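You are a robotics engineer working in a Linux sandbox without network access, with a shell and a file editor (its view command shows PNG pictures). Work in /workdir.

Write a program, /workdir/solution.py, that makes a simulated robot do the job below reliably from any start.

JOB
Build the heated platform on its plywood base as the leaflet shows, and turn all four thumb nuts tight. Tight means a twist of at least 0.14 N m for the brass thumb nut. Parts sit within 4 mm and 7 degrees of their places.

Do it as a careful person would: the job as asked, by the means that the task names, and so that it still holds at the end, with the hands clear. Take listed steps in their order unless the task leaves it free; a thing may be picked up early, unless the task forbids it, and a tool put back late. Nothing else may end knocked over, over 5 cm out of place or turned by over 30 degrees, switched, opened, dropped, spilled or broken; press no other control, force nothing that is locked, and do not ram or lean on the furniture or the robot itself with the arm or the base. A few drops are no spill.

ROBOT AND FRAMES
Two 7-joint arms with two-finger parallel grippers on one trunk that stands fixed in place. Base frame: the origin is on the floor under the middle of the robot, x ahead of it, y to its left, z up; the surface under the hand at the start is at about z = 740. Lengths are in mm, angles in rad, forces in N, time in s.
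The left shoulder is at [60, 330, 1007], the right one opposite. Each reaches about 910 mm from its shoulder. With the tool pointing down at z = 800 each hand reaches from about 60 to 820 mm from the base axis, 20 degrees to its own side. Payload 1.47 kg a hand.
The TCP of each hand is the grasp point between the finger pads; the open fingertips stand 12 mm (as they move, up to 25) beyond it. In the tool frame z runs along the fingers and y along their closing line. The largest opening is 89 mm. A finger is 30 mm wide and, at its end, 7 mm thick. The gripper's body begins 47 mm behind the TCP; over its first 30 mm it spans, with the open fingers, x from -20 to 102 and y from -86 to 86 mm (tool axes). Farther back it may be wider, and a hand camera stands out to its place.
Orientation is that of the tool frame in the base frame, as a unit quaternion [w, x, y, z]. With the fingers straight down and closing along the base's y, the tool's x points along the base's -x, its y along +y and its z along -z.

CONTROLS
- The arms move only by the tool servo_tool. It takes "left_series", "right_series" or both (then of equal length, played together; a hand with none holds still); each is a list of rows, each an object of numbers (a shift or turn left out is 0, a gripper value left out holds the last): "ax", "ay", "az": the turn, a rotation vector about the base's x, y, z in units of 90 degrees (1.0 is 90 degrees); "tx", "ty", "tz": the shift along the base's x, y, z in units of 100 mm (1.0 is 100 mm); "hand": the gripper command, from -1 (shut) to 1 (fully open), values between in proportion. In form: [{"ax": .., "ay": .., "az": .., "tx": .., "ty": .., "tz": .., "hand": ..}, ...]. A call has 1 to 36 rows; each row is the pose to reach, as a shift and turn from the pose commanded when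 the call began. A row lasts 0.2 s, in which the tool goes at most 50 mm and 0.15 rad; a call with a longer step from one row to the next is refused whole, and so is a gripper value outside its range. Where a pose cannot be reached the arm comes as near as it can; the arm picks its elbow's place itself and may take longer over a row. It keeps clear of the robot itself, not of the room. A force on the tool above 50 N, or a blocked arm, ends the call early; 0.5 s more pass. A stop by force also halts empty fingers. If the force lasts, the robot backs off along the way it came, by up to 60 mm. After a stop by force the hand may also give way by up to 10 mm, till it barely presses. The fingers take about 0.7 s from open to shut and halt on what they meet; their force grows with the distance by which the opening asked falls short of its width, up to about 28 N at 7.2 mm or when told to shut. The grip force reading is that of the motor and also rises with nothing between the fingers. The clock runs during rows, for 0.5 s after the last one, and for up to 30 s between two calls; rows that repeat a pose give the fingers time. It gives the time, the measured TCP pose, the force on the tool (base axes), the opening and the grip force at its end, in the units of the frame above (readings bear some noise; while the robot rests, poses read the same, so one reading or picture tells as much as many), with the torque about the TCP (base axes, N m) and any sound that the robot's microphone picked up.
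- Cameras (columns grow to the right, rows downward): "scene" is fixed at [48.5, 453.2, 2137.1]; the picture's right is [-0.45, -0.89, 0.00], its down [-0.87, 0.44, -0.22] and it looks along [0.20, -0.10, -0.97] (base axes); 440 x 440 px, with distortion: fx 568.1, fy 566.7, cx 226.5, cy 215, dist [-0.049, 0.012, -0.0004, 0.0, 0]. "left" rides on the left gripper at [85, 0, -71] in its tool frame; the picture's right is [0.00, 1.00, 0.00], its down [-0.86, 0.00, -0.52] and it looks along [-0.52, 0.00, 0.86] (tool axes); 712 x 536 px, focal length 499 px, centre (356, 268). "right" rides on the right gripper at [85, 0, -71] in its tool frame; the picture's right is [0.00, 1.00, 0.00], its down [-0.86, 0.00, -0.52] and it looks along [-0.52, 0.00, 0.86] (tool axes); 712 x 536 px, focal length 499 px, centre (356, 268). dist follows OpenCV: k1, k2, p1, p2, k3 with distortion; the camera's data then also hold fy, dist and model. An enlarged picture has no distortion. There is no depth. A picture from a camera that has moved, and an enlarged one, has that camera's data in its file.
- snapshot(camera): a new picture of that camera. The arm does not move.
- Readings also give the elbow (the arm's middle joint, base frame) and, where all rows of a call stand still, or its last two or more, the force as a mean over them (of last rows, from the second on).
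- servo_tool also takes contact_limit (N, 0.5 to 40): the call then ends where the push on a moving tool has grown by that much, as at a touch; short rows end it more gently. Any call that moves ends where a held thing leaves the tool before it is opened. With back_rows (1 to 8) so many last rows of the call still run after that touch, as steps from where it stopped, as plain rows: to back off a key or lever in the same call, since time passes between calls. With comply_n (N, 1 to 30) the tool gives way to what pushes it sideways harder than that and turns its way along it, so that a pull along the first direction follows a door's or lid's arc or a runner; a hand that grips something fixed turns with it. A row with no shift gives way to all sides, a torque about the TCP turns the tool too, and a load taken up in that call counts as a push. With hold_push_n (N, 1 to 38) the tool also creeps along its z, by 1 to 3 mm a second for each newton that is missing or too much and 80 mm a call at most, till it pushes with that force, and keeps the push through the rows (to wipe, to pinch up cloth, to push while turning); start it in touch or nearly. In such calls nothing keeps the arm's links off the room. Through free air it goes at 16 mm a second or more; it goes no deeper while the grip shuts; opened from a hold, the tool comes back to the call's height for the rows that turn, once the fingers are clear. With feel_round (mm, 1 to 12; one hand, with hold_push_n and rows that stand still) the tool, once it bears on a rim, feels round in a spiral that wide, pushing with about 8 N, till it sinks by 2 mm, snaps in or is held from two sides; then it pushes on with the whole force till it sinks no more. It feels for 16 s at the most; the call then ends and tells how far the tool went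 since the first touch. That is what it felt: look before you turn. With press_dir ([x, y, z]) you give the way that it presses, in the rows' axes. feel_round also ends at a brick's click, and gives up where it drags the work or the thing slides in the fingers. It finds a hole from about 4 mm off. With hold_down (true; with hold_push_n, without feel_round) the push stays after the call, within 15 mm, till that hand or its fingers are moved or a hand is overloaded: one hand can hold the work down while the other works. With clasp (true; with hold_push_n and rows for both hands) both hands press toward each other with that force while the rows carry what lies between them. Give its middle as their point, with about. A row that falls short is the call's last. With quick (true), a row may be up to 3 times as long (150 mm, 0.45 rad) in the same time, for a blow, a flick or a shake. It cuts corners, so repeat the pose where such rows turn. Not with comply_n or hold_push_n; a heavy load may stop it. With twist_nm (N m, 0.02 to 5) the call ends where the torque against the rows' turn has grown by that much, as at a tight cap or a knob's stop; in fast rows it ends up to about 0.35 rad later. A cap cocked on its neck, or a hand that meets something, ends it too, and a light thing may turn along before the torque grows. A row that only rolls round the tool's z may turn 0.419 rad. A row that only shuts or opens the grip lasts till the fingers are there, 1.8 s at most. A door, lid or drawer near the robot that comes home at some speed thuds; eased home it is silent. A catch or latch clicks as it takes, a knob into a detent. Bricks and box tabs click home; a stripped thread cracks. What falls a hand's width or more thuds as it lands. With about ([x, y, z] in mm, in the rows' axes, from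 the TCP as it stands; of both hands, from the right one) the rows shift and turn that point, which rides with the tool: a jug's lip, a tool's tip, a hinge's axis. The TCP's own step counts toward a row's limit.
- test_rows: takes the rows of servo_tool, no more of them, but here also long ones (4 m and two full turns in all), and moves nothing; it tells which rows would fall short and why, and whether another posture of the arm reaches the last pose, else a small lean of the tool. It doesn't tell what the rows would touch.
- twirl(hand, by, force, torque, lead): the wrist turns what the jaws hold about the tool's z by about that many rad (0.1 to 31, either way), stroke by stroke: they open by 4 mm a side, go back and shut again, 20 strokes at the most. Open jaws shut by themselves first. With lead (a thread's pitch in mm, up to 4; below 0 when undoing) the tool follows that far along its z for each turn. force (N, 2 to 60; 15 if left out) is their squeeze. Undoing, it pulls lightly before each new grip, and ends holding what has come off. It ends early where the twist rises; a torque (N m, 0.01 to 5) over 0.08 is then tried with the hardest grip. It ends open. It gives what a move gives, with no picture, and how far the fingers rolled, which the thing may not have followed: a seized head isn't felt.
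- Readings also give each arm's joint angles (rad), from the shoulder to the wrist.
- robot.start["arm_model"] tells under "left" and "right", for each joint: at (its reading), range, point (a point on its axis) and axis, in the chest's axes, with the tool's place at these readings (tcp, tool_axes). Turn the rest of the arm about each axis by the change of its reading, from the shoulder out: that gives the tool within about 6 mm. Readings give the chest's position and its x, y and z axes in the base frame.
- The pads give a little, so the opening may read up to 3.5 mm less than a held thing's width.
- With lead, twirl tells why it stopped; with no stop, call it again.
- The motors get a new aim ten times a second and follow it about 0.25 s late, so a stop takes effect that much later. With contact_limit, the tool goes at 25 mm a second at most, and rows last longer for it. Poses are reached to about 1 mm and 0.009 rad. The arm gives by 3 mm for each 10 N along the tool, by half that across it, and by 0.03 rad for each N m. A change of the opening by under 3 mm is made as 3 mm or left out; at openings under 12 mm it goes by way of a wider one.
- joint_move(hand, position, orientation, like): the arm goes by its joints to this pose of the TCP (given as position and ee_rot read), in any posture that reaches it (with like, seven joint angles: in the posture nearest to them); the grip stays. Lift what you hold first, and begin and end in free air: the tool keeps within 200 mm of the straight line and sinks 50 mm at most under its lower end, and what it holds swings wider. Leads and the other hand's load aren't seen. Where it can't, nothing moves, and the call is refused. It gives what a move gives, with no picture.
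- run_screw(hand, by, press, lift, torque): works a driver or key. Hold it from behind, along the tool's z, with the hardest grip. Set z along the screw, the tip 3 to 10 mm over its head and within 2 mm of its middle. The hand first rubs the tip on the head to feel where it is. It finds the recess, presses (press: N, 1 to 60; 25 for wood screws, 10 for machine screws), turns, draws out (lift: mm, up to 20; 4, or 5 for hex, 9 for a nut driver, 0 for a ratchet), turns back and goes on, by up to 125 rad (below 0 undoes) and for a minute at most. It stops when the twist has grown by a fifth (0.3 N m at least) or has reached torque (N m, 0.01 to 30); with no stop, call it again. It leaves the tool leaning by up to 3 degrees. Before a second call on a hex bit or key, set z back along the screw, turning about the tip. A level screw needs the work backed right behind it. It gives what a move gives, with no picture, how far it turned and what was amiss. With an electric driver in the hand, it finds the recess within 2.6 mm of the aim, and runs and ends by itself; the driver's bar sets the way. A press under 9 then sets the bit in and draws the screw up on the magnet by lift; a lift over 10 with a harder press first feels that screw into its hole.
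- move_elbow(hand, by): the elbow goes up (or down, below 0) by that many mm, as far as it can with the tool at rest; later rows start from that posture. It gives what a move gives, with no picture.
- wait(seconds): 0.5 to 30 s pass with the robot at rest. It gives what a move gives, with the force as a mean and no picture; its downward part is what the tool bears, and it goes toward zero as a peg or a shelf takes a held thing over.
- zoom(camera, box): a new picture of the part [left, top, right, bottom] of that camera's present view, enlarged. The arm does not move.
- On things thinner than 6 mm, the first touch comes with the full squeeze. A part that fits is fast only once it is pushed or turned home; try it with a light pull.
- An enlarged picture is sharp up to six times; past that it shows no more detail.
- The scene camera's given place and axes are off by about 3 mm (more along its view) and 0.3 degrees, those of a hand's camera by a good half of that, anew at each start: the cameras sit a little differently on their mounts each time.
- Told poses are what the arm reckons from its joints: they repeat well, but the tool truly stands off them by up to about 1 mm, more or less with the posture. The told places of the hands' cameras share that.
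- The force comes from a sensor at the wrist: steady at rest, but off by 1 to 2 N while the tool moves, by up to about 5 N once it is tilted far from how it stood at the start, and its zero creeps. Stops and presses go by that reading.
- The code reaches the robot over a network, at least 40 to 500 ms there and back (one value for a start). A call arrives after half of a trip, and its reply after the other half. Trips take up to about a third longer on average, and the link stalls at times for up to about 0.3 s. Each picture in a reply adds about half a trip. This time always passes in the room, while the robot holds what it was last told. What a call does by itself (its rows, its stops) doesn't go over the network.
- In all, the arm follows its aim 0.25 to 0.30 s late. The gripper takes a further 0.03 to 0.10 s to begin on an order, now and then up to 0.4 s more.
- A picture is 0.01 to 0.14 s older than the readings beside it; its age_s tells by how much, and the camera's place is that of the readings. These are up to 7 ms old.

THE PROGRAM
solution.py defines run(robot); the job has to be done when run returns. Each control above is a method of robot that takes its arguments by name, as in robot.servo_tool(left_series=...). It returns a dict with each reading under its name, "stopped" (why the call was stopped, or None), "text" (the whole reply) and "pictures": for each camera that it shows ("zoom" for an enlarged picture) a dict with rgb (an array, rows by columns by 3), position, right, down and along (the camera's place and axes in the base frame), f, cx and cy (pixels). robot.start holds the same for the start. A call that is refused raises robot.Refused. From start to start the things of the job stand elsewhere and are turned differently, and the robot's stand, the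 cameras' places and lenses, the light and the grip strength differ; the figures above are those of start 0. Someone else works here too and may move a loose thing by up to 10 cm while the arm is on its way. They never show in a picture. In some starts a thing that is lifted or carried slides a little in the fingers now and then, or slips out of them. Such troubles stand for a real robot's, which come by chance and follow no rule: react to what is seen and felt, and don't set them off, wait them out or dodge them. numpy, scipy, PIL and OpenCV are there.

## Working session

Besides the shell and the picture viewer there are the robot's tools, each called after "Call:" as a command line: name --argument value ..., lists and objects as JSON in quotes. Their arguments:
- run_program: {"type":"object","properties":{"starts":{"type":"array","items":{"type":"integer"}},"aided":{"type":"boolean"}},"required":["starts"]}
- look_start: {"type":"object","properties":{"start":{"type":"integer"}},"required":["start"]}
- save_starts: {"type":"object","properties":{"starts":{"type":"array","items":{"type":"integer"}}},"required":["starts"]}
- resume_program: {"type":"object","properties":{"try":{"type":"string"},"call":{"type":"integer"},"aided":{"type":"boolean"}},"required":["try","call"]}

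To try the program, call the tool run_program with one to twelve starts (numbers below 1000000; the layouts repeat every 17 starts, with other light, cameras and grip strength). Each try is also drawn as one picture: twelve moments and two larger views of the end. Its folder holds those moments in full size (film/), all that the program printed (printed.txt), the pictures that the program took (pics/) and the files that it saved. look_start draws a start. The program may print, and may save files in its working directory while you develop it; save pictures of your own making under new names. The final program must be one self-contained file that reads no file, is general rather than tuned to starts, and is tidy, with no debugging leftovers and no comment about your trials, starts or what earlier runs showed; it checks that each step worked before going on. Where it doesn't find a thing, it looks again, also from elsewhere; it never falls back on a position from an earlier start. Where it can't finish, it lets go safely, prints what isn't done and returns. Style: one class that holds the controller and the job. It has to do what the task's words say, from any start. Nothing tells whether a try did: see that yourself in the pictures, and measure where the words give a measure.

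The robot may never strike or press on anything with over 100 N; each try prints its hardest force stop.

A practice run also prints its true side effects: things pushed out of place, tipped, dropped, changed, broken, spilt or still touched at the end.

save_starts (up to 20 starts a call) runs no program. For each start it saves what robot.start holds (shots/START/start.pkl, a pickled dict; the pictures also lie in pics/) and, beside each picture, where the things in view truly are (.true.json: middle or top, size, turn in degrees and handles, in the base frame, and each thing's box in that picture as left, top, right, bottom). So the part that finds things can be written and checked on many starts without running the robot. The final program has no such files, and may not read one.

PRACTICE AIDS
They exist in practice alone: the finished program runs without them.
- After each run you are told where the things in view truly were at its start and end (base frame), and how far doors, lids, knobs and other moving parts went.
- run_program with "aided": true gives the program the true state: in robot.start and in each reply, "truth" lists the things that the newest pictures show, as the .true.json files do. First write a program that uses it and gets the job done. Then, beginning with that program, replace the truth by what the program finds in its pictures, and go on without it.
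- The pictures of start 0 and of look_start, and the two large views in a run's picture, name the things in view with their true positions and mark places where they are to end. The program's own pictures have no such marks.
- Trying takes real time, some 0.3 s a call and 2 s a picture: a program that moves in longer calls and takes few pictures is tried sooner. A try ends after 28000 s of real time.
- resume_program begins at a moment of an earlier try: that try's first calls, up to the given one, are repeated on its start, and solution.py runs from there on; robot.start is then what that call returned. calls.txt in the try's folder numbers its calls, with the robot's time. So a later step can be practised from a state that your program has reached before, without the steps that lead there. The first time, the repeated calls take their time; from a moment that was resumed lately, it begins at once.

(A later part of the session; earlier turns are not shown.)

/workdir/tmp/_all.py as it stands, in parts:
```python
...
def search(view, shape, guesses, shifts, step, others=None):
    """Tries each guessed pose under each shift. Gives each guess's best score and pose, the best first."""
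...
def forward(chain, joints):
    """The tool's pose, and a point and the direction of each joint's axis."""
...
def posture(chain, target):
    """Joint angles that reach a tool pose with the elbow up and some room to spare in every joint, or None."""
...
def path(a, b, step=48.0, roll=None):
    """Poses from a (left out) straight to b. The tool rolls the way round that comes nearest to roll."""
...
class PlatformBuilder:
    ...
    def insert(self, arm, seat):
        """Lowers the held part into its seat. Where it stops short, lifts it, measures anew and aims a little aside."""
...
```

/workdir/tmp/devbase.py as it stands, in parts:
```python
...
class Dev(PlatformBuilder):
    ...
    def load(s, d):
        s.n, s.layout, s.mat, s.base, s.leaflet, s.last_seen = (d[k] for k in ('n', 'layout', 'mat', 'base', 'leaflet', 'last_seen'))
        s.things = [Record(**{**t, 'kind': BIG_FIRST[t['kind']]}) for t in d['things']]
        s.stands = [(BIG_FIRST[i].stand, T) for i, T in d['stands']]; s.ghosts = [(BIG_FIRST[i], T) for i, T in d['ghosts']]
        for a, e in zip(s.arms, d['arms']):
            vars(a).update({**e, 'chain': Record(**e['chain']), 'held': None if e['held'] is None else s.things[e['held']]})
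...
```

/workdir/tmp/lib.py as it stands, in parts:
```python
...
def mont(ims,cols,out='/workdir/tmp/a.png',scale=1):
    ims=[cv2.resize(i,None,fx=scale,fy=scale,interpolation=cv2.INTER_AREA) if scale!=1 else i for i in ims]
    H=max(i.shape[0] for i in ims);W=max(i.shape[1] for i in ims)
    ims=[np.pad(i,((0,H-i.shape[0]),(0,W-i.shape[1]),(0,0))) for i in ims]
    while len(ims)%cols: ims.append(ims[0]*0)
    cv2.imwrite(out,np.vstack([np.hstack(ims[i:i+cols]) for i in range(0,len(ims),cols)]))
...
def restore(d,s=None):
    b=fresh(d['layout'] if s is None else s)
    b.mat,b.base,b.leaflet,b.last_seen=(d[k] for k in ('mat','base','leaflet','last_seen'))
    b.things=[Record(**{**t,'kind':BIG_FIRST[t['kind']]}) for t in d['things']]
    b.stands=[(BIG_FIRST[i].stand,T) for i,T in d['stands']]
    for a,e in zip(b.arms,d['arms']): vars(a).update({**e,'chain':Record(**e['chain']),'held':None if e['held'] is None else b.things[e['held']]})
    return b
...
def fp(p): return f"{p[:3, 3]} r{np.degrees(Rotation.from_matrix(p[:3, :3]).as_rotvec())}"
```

```bash
cd /workdir; W=250 ./lg 015_start50 66 125 | head -70
```

```text
[67 125s] measure hold d[-0.06 0.01 0.05] r[-0. 0.04 -0.] base d[-0.22 0.5 0.19] r[0.05 0.04 0.03] [0.92 0.91 0.92 0.71 0.91 0.92] in base [46.91 -45.74 10.81] r[0.11 -0.22 109.46] tr[-0.21 0.61 0.04] yaw -139.0 tilt 0
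[67 125s] fits True d[0.25 -0.9 -0.19] r[-0.03 -0.2 0.]
[70 128s] review [0.98] in base [46.8 -45.78 11.26] tr[-0.18 0.5 -0.41] yaw -139.0 tilt 0
[70 128s] fits True d[0.22 -0.8 0.26] r[-0.09 -0.09 0.]
[70 128s] INSTALL spacer [46. -46. 11.] True 22s real 200
[70 128s] choose wall [630.51 601.78 759.51] direct left cost 2.0 w 5 open [15.0, 13.0] tool [-0. 0. 31.47] r[180. 0. 0.] tilts [0, 0] 0.4cpu
[72 131s] inspect wall [630.8 602.09 759.89] r[-0.07 0.09 89.96] d[0.29 0.31 0.38] r[-0.09 -0.03 -0.03] [0.98 0.98] tr[0.2 -0.11 -0.64] yaw -90.0 tilt 0
[77 138s] measure hold d[0.26 -0.02 0.05] r[-0.11 -0.1 0.08] base d[-0.2 -0.64 -0.18] r[-0.03 0.04 -0.07] [0.97 0.58 0.6 0.65 0.97 0.78] in base [-0.36 62.28 66.62] r[-0.35 -0.47 179.78] tr[-0.1 0.94 -0.19] yaw -90.0 tilt 0
[79 142s] measure hold d[0.01 0.07 -0.03] r[0.06 0.03 -0.08] base d[0.54 -0.37 -0.38] r[-0.15 0.28 0.01] [0.95 0.61 0.74 0.61 0.95 0.91] in base [0.14 61.49 13.74] r[0.34 -0.09 179.87] tr[0.12 0.83 -0.62] yaw -90.0 tilt 0
[81 145s] l 7r [0.08 -0.02 -14.99] {cl4} 2.1s -> [585.4 352.4 791.] F [0.2 0.1 0.4] o 4.8 26.6 stopped in row 7 
[81 145s] lower left 1.04 d[-0.05 -0.11 1.04] r[0.11 -0.11 -0.13]
[82 145s] measure hold d[0.02 -0.02 0.01] r[0.02 0.03 0.] base d[0.03 0.08 -0.6] r[0.17 -0.22 -0.08] [0.97 0.62 0.98 0.64 0.98 0.81] in base [-0.01 61.95 1.4] r[0.01 0.22 179.97] tr[-0.29 0.73 0.09] yaw -90.0 tilt 0
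[82 145s] fits True d[-0.04 0.01 1.4] r[0.01 0.14 -0.03]
[85 148s] review [0.99] in base [-0.13 61.87 0.68] tr[-0.09 0.56 -0.19] yaw -90.0 tilt 0
[85 148s] fits True d[-0.13 0.13 0.68] r[-0.36 -0.65 -0.06]
[85 148s] INSTALL wall [0. 62. 0.] True 21s real 232
[85 148s] choose wall [630.79 78.04 759.51] direct left cost 2.1 w 5 open [15.0, 13.0] tool [-0. 0. 31.47] r[180. 0. 0.] tilts [0, 0] 0.4cpu
[87 151s] inspect wall [630.87 77.71 759.8] r[-0.01 0.08 89.96] d[0.07 -0.33 0.29] r[-0.06 0. -0.09] [0.96 0.96] tr[0.13 0.29 -0.55] yaw -90.0 tilt 0
[92 159s] measure hold d[0.15 0.03 0.11] r[-0.02 -0.88 0.01] base d[-0.39 0.69 1.12] r[-0.03 -0.22 -0.01] [0.95 0.95 0.67 0.7 0.82 0.81] in base [0.16 -61.98 66.19] r[1.53 -0.55 -179.61] tr[0.11 -0.25 -2.93] yaw -90.0 tilt 0
[94 163s] measure hold d[0.07 0.04 -0.05] r[0.02 0.17 -0.03] base d[0.29 -0.03 -0.25] r[0.08 0.01 0.11] [0.91 0.92 0.64 0.78 0.86 0.82] in base [-0.82 -61.9 13.58] r[0.33 0.34 179.8] tr[-0.29 0.14 -3.09] yaw -90.0 tilt 1
[96 166s] l 7r [-0.05 -0.14 -15.04] {cl4} 2.0s -> [461.2 352.6 794.9] F [0. 0.2 0.8] o 4.8 26.4 stopped in row 7 
[96 166s] lower left 3.37 d[0.1 -0. 3.37] r[-0.27 -0.13 -0.11]
[98 168s] measure hold d[-0.02 -0.02 0.04] r[0.07 -0.07 0.] base d[0.04 0.23 0.08] r[-0.01 -0. -0.07] [0.92 0.93 0.93 0.81 0.79 0.84] in base [0.15 -61.96 15.17] r[-0.19 -0.11 179.85] tr[-0.23 -0.23 -2.76] yaw -90.0 tilt 0
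[100 171s] l 7r [0.08 0.11 -15.17] {cl4} 1.9s -> [461.4 352.3 795.1] F [0.7 -0.1 0.9] o 4.8 26.3 stopped in row 7 
[100 171s] lower left 3.46 d[0.28 -0.59 3.46] r[-0.16 0.11 0.12]
[102 173s] measure hold d[0. 0. 0.01] r[-0.01 -0.04 0.01] base d[0.03 -0.14 0.15] r[-0. 0. -0.04] [0.94 0.93 0.68 0.65 0.79 0.82] in base [-0.12 -61.59 15.7] r[0.04 -0.12 -179.79] tr[-0.66 0.6 -3.45] yaw -90.0 tilt 1
[104 176s] l 7r [0.2 0.03 -14.93] {cl4} 2.1s -> [461.6 352.6 794.9] F [-0.1 0.5 1.9] o 4.8 26.6 stopped in row 7 
[104 176s] lower left 3.1 d[0.45 0.63 3.1] r[-0.28 -0.15 -0.02]
[105 176s] measure hold d[-0.06 0. 0.07] r[-0.01 -0.14 0.03] base d[0.16 0.27 -0.28] r[0.08 0.06 0.06] [0.92 0.79 0.88 0.92 0.79 0.93] in base [0.59 -61.68 3.24] r[-0.78 -0.21 179.97] tr[-0.73 0.05 -2.78] yaw -90.0 tilt 0
[105 176s] fits False d[0.32 -0.59 3.24] r[-0.5 -0.13 -0.03]
[107 178s] measure hold d[0.06 -0. -0.12] r[0.01 0.13 -0.03] base d[-0.31 -0.12 0.29] r[-0.09 -0.07 -0.06] [0.94 0.62 0.93 0.76 0.83 0.84] in base [0.56 -61.62 15.15] r[0.12 0.18 -179.89] tr[-0.45 0.13 -2.9] yaw -90.0 tilt 0
[109 182s] l 7r [-0.11 -0.03 -15.05] {cl4} 2.0s -> [461.2 353. 795.5] F [0.4 -0.4 0.8] o 4.8 26.0 stopped in row 7 
[109 182s] lower left 3.75 d[0.2 -0.72 3.75] r[0.12 0.26 0.07]
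[111 183s] measure hold d[0.01 0.01 0.04] r[-0.05 0. 0.01] base d[-0.7 0.25 -0.29] r[0.02 0.02 -0.1] [0.92 0.92 0.7 0.62 0.83 0.75] in base [-0.06 -61.96 15.67] r[-0.31 -0.38 -179.81] tr[-0.47 0.19 -3.16] yaw -90.0 tilt 1
[113 187s] l 7r [0.09 -0.09 -14.99] {cl4} 2.0s -> [460.7 353.5 795.1] F [0.1 -0.1 1.2] o 4.8 27.1 stopped in row 7 
[113 187s] lower left 3.56 d[-0.43 0.24 3.56] r[-0.14 -0.22 -0.25]
[115 188s] measure hold d[-0.02 -0.02 0.01] r[0.07 -0.05 -0.03] base d[0.09 0.09 -0.1] r[-0.05 -0.01 -0.2] [0.94 0.95 0.94 0.76 0.82 0.82] in base [0.52 -61.04 15.67] r[-0.12 -0.15 179.89] tr[0.56 0.42 -3.05] yaw -91.0 tilt 0
[117 192s] l 7r [0. -0.29 -14.84] {cl4} 2.0s -> [460.6 354. 794.9] F [1.2 -0.5 0.9] o 4.8 26.7 stopped in row 7 
[117 192s] lower left 3.46 d[1. 0.41 3.46] r[-0.06 -0.07 0.31]
[118 193s] TROUBLE wall it does not go in
```

```bash
cd /workdir; grep -n -E "TROUBLE|HUNT|INSTALL" runs/015_start35/log.txt | cut -c1-250; W=250 ./lg 015_start35 74 112 | head -50
```

```text
26:[25 65s] INSTALL spacer [-46.  46.  11.] True 42s real 102
45:[40 87s] INSTALL spacer [46. 46. 11.] True 22s real 137
64:[55 110s] INSTALL spacer [-46. -46.  11.] True 23s real 172
83:[70 133s] INSTALL spacer [ 46. -46.  11.] True 23s real 206
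124:[102 174s] TROUBLE wall it does not go in
134:[129 208s] HUNT ['wall'] -> ['wall'] [] 29s
144:[137 226s] TROUBLE wall it met something on the way down
170:[234 368s] HUNT ['wall'] -> ['wall', 'bearing block'] [('wall', '[590.05 235.36 771.88] r[  0.97   0.68 -89.82]', np.float64(0.56))] 138s
181:[242 387s] TROUBLE wall it slipped out of the fingers
212:[362 580s] HUNT ['wall', 'bearing block'] -> [] [('bearing block', '[490.72 641.61 746.46] r[  0.31 127.14 127.2 ]', np.float64(0.86)), ('wall', '[583.43 238.64 772.3 ] r[ -8.86   4.13 -89.41]', np.float64(0.66)), ('wall', '[591.09 256.88 772.12]
[77 146s] measure hold d[-0.2 -0.02 0.1] r[-0.09 -0.18 0.04] base d[0.08 0.05 -0.52] r[-0.19 0.14 -0.02] [0.74 0.78 0.78 0.62 0.83 0.9] in base [-0.57 62.2 67.05] r[0.3 0.57 -179.81] tr[-0.73 0.08 -9.23] yaw -90.0 tilt 0
[79 149s] measure hold d[0.12 -0.18 -0.05] r[-0.05 0.14 0.08] base d[-0.17 0.18 -0.1] r[0.08 -0.04 0.02] [0.67 0.79 0.81 0.67 0.62 0.92] in base [-0.23 61.84 13.35] r[-0.4 0.04 -179.88] tr[-0.1 0.43 -9.48] yaw -90.0 tilt 0
[81 152s] l 7r [0.04 -0.02 -14.94] {cl4} 1.3s -> [585.7 252.6 800.7] F [-0.2 0.3 0.2] o 4.8 24.8 stopped in row 3 
[81 152s] lower left 9.85 d[0.15 -0.01 9.85] r[-0. 0.1 0.04]
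[83 153s] measure hold d[-0.01 0.12 -0.02] r[0.02 -0.01 -0.1] base d[0.09 0.18 0.31] r[0. -0.02 0.02] [0.67 0.79 0.79 0.62 0.69 0.96] in base [-0.1 62.07 15.73] r[-0.1 0.01 -179.85] tr[-0.43 -0.68 -10.2] yaw -90.0 tilt 0
[85 157s] l 7r [-0.03 0.04 -14.9] {cl4} 1.6s -> [585.8 252.2 800.9] F [0.1 0. 0.6] o 4.8 24.5 stopped in row 4 
[85 157s] lower left 9.73 d[0.29 -0.62 9.73] r[-0.01 0.13 0.12]
[87 158s] measure hold d[0.67 0.04 0.16] r[-0. -1.74 0.02] base d[-0.16 0.01 0.01] r[0.01 -0.01 0.11] [0.68 0.78 0.59 0.84 0.84 0.92] in base [-0.93 61.76 15.35] r[2.68 -0.04 -179.97] tr[0.04 -0.87 -9.83] yaw -90.0 tilt 0
[89 161s] l 7r [-0.03 -0.28 -15.18] {cl4} 1.2s -> [585.4 251. 802.6] F [0.4 0.7 0.5] o 4.8 24.9 stopped in row 3 
[89 161s] lower left 11.3 d[0.09 0.48 11.3] r[-0.21 -0.1 -0.]
[91 161s] measure hold d[0.05 0.07 0.06] r[0.09 -0.02 -0.09] base d[-0.04 -0.34 -0.42] r[0.03 -0.03 -0.02] [0.88 0.83 0.83 0.9 0.82 0.93] in base [0.28 61.98 15.72] r[0.59 0.06 -179.83] tr[-0.12 -1.1 -8.82] yaw -90.0 tilt 1
[93 164s] l 7r [-0.13 0.13 -15.01] {cl4} 1.3s -> [585.6 251.2 802.5] F [0.1 0.2 0.6] o 4.8 24.6 stopped in row 3 
[93 164s] lower left 11.53 d[0.47 -0.47 11.53] r[-0.02 -0.06 -0.21]
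[95 165s] measure hold d[-0.64 0.03 -0.14] r[0.09 1.6 -0.14] base d[-0.04 0.53 0.15] r[0.01 -0.01 0.05] [0.85 0.79 0.83 0.72 0.72 0.89] in base [0.38 62.39 15.19] r[2.51 -0.01 179.95] tr[-0.49 -0.3 -9.45] yaw -90.0 tilt 2
[97 168s] l 7r [0. 0.1 -15.02] {cl4} 1.3s -> [585.3 252.8 801.5] F [0.3 0.2 0.6] o 4.8 24.5 stopped in row 4 
[97 168s] lower left 10.45 d[-0.5 -0.16 10.45] r[0.03 -0.05 -0.11]
[99 170s] measure hold d[0.02 -0.02 -0.02] r[-0.03 0.06 -0.01] base d[-0.07 -0.23 0.28] r[-0.02 -0. 0.06] [0.72 0.78 0.48 0.68 0.71 0.85] in base [0.36 62.21 14.59] r[-0.13 -0.22 179.94] tr[-0.22 -0.39 -9.14] yaw -90.0 tilt 1
[101 173s] l 7r [-0.27 -0.25 -15.07] {cl4} 1.4s -> [584.5 253. 801.1] F [0.6 0. 0.4] o 4.8 23.9 stopped in row 4 
[101 173s] lower left 9.79 d[0.34 0.19 9.79] r[0.11 -0.07 -0.08]
[102 174s] TROUBLE wall it does not go in
```

```bash
cd /workdir; python3 - <<'E'
import sys,glob; sys.path.insert(0,'tmp')
from lib import *
mont([cv2.imread(f'runs/015_start{s}/v/{n}.jpg') for s,n in ((50,79),(50,94),(35,79),(35,72))],2,scale=1)
E
```

```text
(no output)
```

View /workdir/tmp/a.png

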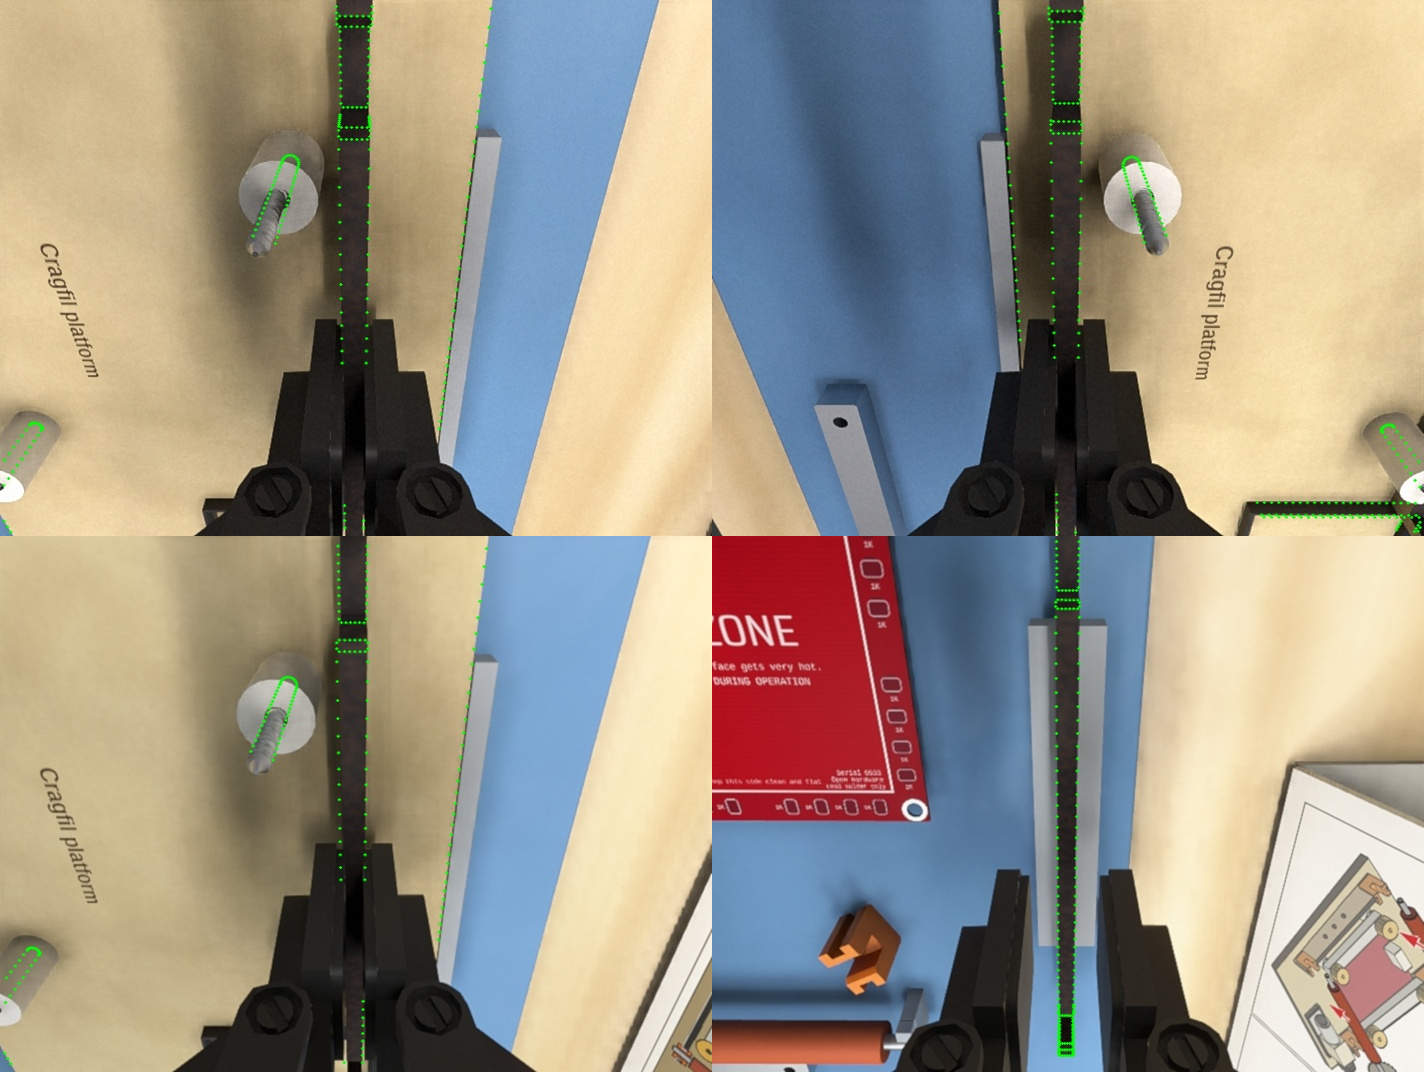

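```bash
cd /workdir; for r in 014_start33 014_start28 015_start35; do n=$(grep -m1 "slipped" runs/$r/log.txt | sed -E 's/^\[([0-9]+).*/\1/'); echo $r $n; grep -E "^\[($((n-3))|$((n-2))|$((n-1))|$n) " runs/$r/log.txt | sed -E 's/ +/ /g' | cut -c1-330; done; echo; grep -h "measure hold" runs/01[145]*/log.txt | python3 -c "
import sys,re
for l in sys.stdin:
    m=re.search(r'hold d\[([^\]]*)\] r\[([^\]]*)\]',l); d=[float(x) for x in m[1].split()]
    t=re.search(r'truth ([a-z ]+) \[([^\]]*)\]',l)
    if max(map(abs,d))>1.5: print(l[:12],m[1],m[2],t and t[1],t and t[2])
"
```

```text
014_start33 360
[357 867s] l 9r [ -1.57 0.75 -40.1 ] h9.00 {'contact_limit': 7} 3.8s -> [408.4 4. 777.2] F [0. 0. 0.9] T [ 0.01 -0.03 0.01] o 32.5 0.1 
[358 868s] l 1r [0. 0. 0.] h-1.00 1.3s -> [408.4 4. 777.3] F [ 0.1 -0.1 0.8] T [ 0.03 -0.03 0. ] o 22.0 28.0 
[359 869s] l 2r [0. 0. 8.] h9.00 {'contact_limit': 15} 1.3s -> [408.5 4.1 785.3] F [ 0.1 -0.1 0.2] T [ 0.03 -0.02 0.01] o 22.0 28.4 
[360 871s] l 5r [72.9 0.25 59.19] h9.00 1.7s -> [479.4 4. 844.5] F [ 0.1 -0.3 1. ] T [ 0.06 -0.01 0. ] o 0.0 21.3 stopped in row 5 (left hand): the held thing left the tool; 
[360 871s] TROUBLE thumb nut it slipped out of the fingers
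014_start28 302
[299 756s] l 9r [ 0.77 1.65 -39.98] h9.00 {'contact_limit': 7} 3.5s -> [566.8 -15.5 776.5] F [-0.3 -0.9 0.4] T [ 0.14 -0.05 0.01] o 32.4 0.1 
[300 757s] l 1r [0. 0. 0.] h-1.00 1.2s -> [566.6 -15.3 776.3] F [-0.3 -0.9 0.4] T [ 0.15 -0.04 0.01] o 22.0 27.7 
[301 758s] l 2r [0. 0. 8.] h9.00 {'contact_limit': 15} 1.3s -> [566.5 -15.2 784. ] F [-0.1 -0.8 -0.1] T [ 0.12 -0.01 0. ] o 22.0 27.4 
[302 760s] l 12r [ 10.59 415.64 60.54] h9.00 1.8s -> [568.3 55.7 845.4] F [-0.5 -0.8 0.7] T [ 0.11 -0.07 0. ] o 0.0 21.3 stopped in row 4 (left hand): the held thing left the tool; 
[302 760s] TROUBLE thumb nut it slipped out of the fingers
015_start35 242
[239 384s] l 9r [ -0.6 0.99 -40.16] h9.00 {'contact_limit': 7} 3.0s -> [584.8 234.5 802.8] F [ 0.7 -0.1 0.3] T [0.01 0.09 0. ] o 14.7 0.0 
[240 385s] l 1r [0. 0. 0.] h-1.00 1.1s -> [585.1 234.6 802.9] F [ 0.7 -0.2 0.2] T [0.01 0.08 0. ] o 4.8 23.8 
[241 386s] l 2r [0. 0. 8.] h9.00 {'contact_limit': 15} 1.0s -> [585. 234.6 811. ] F [ 0.2 -0.2 -0.3] T [ 0.03 0.03 -0.01] o 2.3 2.5 
[242 387s] l 3r [ 0.17 18.77 46.57] h9.00 0.8s -> [584.1 234.7 845.4] F [ 0. 0.3 -0.6] T [-0.02 0.01 -0.01] o 0.0 20.8 stopped in row 1 (left hand): the held thing left the tool; 
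[242 387s] TROUBLE wall it slipped out of the fingers

[245 453s]    1.93 -0.11 -2.89 -0.02  0.7  -0.05 clamp bar  0.25  1.97 -1.67
[318 944s]   -1.12 -0.02  1.86 -0.   -0.04 -0.   None None
[243 461s]   0.37 0.01 3.17 -0.    0.77 -0.   None None
[63 149s]    -0.02 -0.02 -2.5  -0.05  0.29 -0.   nylon spacer  0.49  0.86 -0.03
[214 413s]   -0.67 -0.02 -8.16  -0.03 -17.1    0.15 clamp bar   0.31  -1.07 -10.11
[242 469s]    1.78 -0.03  0.15  0.01  0.06 -0.01 clamp bar  0.17  0.16 -0.43
[370 890s]   -1.79  0.01  2.82 -0.01 -1.1  -0.   None None
[331 688s]   -2.08 -0.    2.64 -0.   -0.29 -0.01 None None
```

View /workdir/runs/015_start50/film.png

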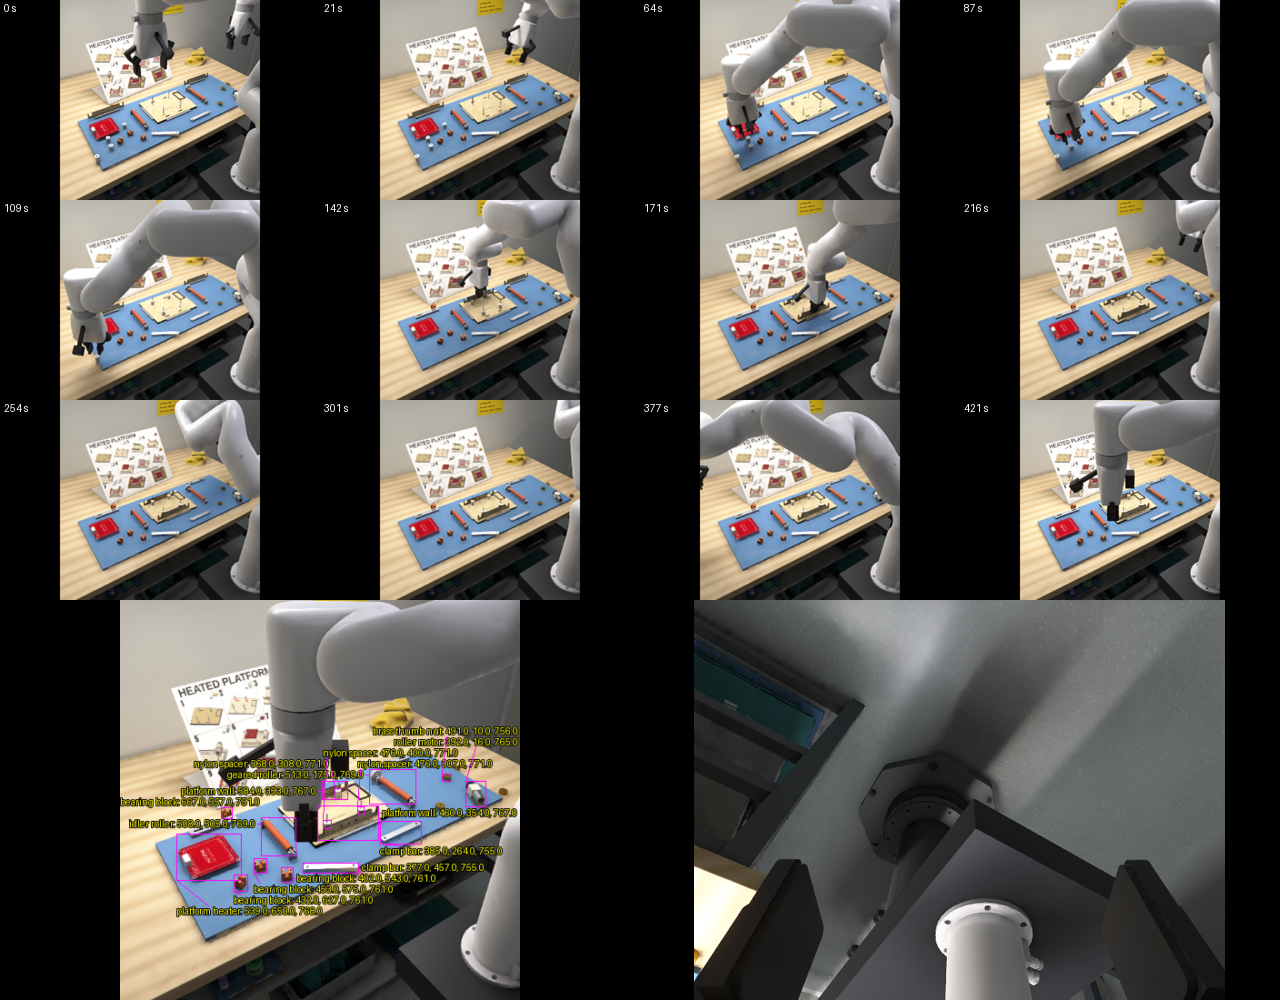

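```bash
cd /workdir; W=250 ./lg 015_start36 150 176 a | grep -v SHORT | cut -c1-210; python3 - <<'E'
import sys,glob; sys.path.insert(0,'tmp')
from lib import *
d=pickle.load(open('runs/015_start36/v/164.pkl','rb')) if os.path.exists('runs/015_start36/v/164.pkl') else pickle.load(open(sorted(glob.glob('runs/015_start36/v/15*.pkl'))[-1],'rb'))
b=restore(d['state'])
for a in b.arms: print(a.side,fp(a.aim),a.chain.points[0])
a=b.arms[0]
t,p,ax=forward(a.chain,np.array([0.798, 0.585, 0.663, 1.909, -0.998, 1.672, 2.683])); print(fp(t),t[:3,2],t[:3,0]); print(p)
a=b.arms[1]; j=posture(a.chain,a.rest); print(j); print(forward(a.chain,j)[1])
E
ls runs/015_start36/film
```

```text
[150 273s] l 2r [0.2 0.41 0.07] {cl8} 3.1s -> [360.9 274.9 828.3] F [0.3 -0.1 0.4] o 13.3 28.6 
[151 276s] l 11r [0.03 0.12 -25.52] {cl4} 3.3s -> [361.2 275.7 804.4] F [-0.2 0. 1.1] o 13.3 27.5 stopped in row 11 
[151 276s] lower left 0.19 d[0.18 0.31 0.19] r[0.01 -0.2 0.25]
[153 276s] measure hold d[0.01 -0. -0.01] r[0.05 0.08 -0.02] base d[0.35 -0.61 0.53] r[0.02 -0.08 -0.36] [0.94 0.94 0.93 0.94 0.93 0.82] in base [-72.56 -62.53 15.73] r[0.11 -0.02 0.68] tr[-0.26 0.36 0.32] yaw 
[153 276s] fits True d[-0.53 0.56 -0.27] r[-0.03 -0.11 0.68]
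[154 279s] l 1r [0. 0. 0.] h-0.57 2.9s -> [361.2 275.7 804.4] F [-0.1 0. 0.3] o 18.2 0.0 
[155 280s] l 3r [-0.11 -0. 40.] 1.4s -> [360.3 275.1 844.4] F [0.1 0.2 -0.1] o 18.2 0.1 
[156 280s] review [0.99] in base [-72.21 -63.2 16.58] tr[0.41 0.7 -0.53] yaw -90.0 tilt 0
[156 280s] fits True d[-1.2 0.22 0.58] r[-0.29 0.09 0.46]
[156 280s] INSTALL bearing block [-72. -62. 16.] True 28s real 489
[156 280s] choose bearing block [578.05 362.96 746.5] RELAY left cost 8.4 w 20 open [30.0, 26.0] tool [0. 23.01 17.25] r[90.73 -90.73 52.38] tilts [30, 60] 4.1cpu
[157 290s] l 18r [247.19 109.02 -40.25] h-0.32 10.0s -> [608.3 384.6 804.3] F [1.4 -0.8 -0.1] o 29.6 0.0 
[158 290s] inspect bearing block [579.06 362.82 746.43] r[48.53 94.65 94.7] d[1.01 -0.14 -0.07] r[0.03 0.02 -0.01] [0.98 0.98 0.98 0.44 0.98 0.44 0.26 0.24] tr[-0.06 0.18 -0.43] yaw -54.0 tilt 90
[159 295s] l 9r [-15.22 -11.77 -34.79] {cl7} 4.7s -> [593.1 373. 769.2] F [1.1 -0.6 0.1] o 29.6 0.1 
[160 296s] l 1r [0. 0. 0.] h-1.00 1.2s -> [593.1 373. 769.3] F [1. -0.5 0.5] o 20.1 27.8 
[161 298s] l 2r [0. 0. 8.] {cl15} 1.3s -> [593.7 373.1 777.6] F [1.3 -0.4 0.1] o 20.1 27.7 
[162 302s] l 14r [-302.72 -429.5 68.9] 4.2s -> [304.6 -35.9 847.9] F [-2.9 -0.4 0.8] o 20.1 28.2 
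[163 304s] l 1r [-14.25 -20.72 -1.56] 1.7s -> [302.4 -38.8 847.7] F [-2.6 -0.1 0.5] o 20.1 27.8 
[163 304s] TROUBLE bearing block the left hand did not get there
[164 304s] l 1r [0. 0. 0.49] {cl25} 1.0s -> [302.5 -39. 848.7] F [-2.9 -0.2 0.6] o 20.1 27.4 
[165 306s] l 3r [-11.01 -16.85 -43.3] 1.3s -> [302.5 -39. 848.6] F [-2.8 -0.1 0.6] o 20.1 28.1 
[166 307s] l 2r [-11.11 -16.65 -43.71] 1.2s -> [291.9 -55.1 804.6] F [-2.4 -0.1 1.] o 20.1 27.8 
[167 310s] l 15r [-0.26 -0.28 -34.35] {cl3} 3.2s -> [291.4 -55.5 780.7] F [-2.6 -0.2 1.3] o 20.1 27.6 stopped in row 12 
[167 310s] lower left 8.81 d[0.01 0.15 8.81] r[-0.04 0.09 0.02]
[168 311s] l 1r [0. 0. 0.] h-0.28 1.2s -> [291.4 -55.5 780.7] F [-2.5 0. 0.7] o 31.9 0.0 
[169 313s] l 3r [-23.5 -23.57 22.19] 1.2s -> [282.1 -65.5 789.5] F [-2.6 -0.2 0.5] o 31.9 0.0 
[170 314s] l 10r [24.54 -30.52 165.3] h1.00 1.1s -> [282.2 -65.3 789.3] F [-2.5 -0.1 0.4] o 88.9 0.0 
[171 315s] l 3r [0. 0. 126.22] 1.0s -> [282.2 -65.3 789.3] F [-2.8 0. 0.6] o 88.9 0.1 
[172 317s] l joint_move {'position': [306.6383258516639, -96.02246053586526, 1024.8021816724104], 'like': [1.1197168364745502, 0.3417914788919484, 0.0, 1.6093551170923763, -0.1500214544747383, 1.508226570817943
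[172 317s] TEXT head pan, tilt: [0.307, 1.009]
[173 318s] l 2r [-0.16 -0.42 -70.3] 1.2s -> [306. -96.7 955.3] F [-0.6 1.1 0.9] o 88.9 0.3 
[174 318s] HUNT ['bearing block'] -> [] [('bearing block', '[305.76 -40.47 760.75] r[0.01 -0. -45.18]', np.float64(1.0))] 5s
[174 318s] choose bearing block [305.76 -40.47 760.75] direct left cost 2.4 w 13 open [23.0, 19.0] tool [-0. 0. 18.86] r[180. 0. 0.] tilts [0, 0] 0.7cpu
[175 326s] l 19r [-0.55 55.89 -135.45] h-0.48 7.9s -> [305.6 -41. 819.6] F [0.2 0.1 0.2] o 22.4 0.1 
[176 326s] inspect bearing block [306.29 -40.77 761.] r[0. 0. -45.26] d[0.53 -0.3 0.25] r[-0.01 0.01 -0.09] [0.99 0.99] tr[-0.29 0.77 0.] yaw -45.0 tilt 0
left [608.288 384.656 804.227] r[157.518  50.869 -42.094] [  59.968  329.924 1007.2  ]
right [ 260.039 -580.193 1000.036] r[157.877 -86.372  -0.   ] [  60.232 -330.076 1007.2  ]
[304.634 -36.367 847.763] r[-132.194  -53.929  -69.682] [ 0.583  0.588 -0.561] [0.405 0.388 0.828]
[[  59.968  329.924 1007.2  ]
 [  59.968  329.924 1007.2  ]
 [ 172.97   214.144 1251.469]
 [ 173.917  166.914 1228.657]
 [ 164.694 -131.1   1043.009]
 [ 164.694 -131.1   1043.009]
 [ 217.282 -124.384  931.803]]
[-0.897 -0.537  0.     2.442  0.     1.237  0.104]
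[[  60.232 -330.076 1007.2  ]
 [  60.232 -330.076 1007.2  ]
 [ -33.411 -213.021 1258.928]
 [  -5.207 -248.272 1285.862]
 [ 212.728 -520.77  1246.851]
 [ 212.728 -520.77  1246.851]
 [ 260.261 -580.094 1149.798]]
00_0s.png
01_46s.png
02_82s.png
03_109s.png
04_138s.png
05_171s.png
06_242s.png
07_306s.png
08_387s.png
09_479s.png
10_725s.png
11_811s.png
```

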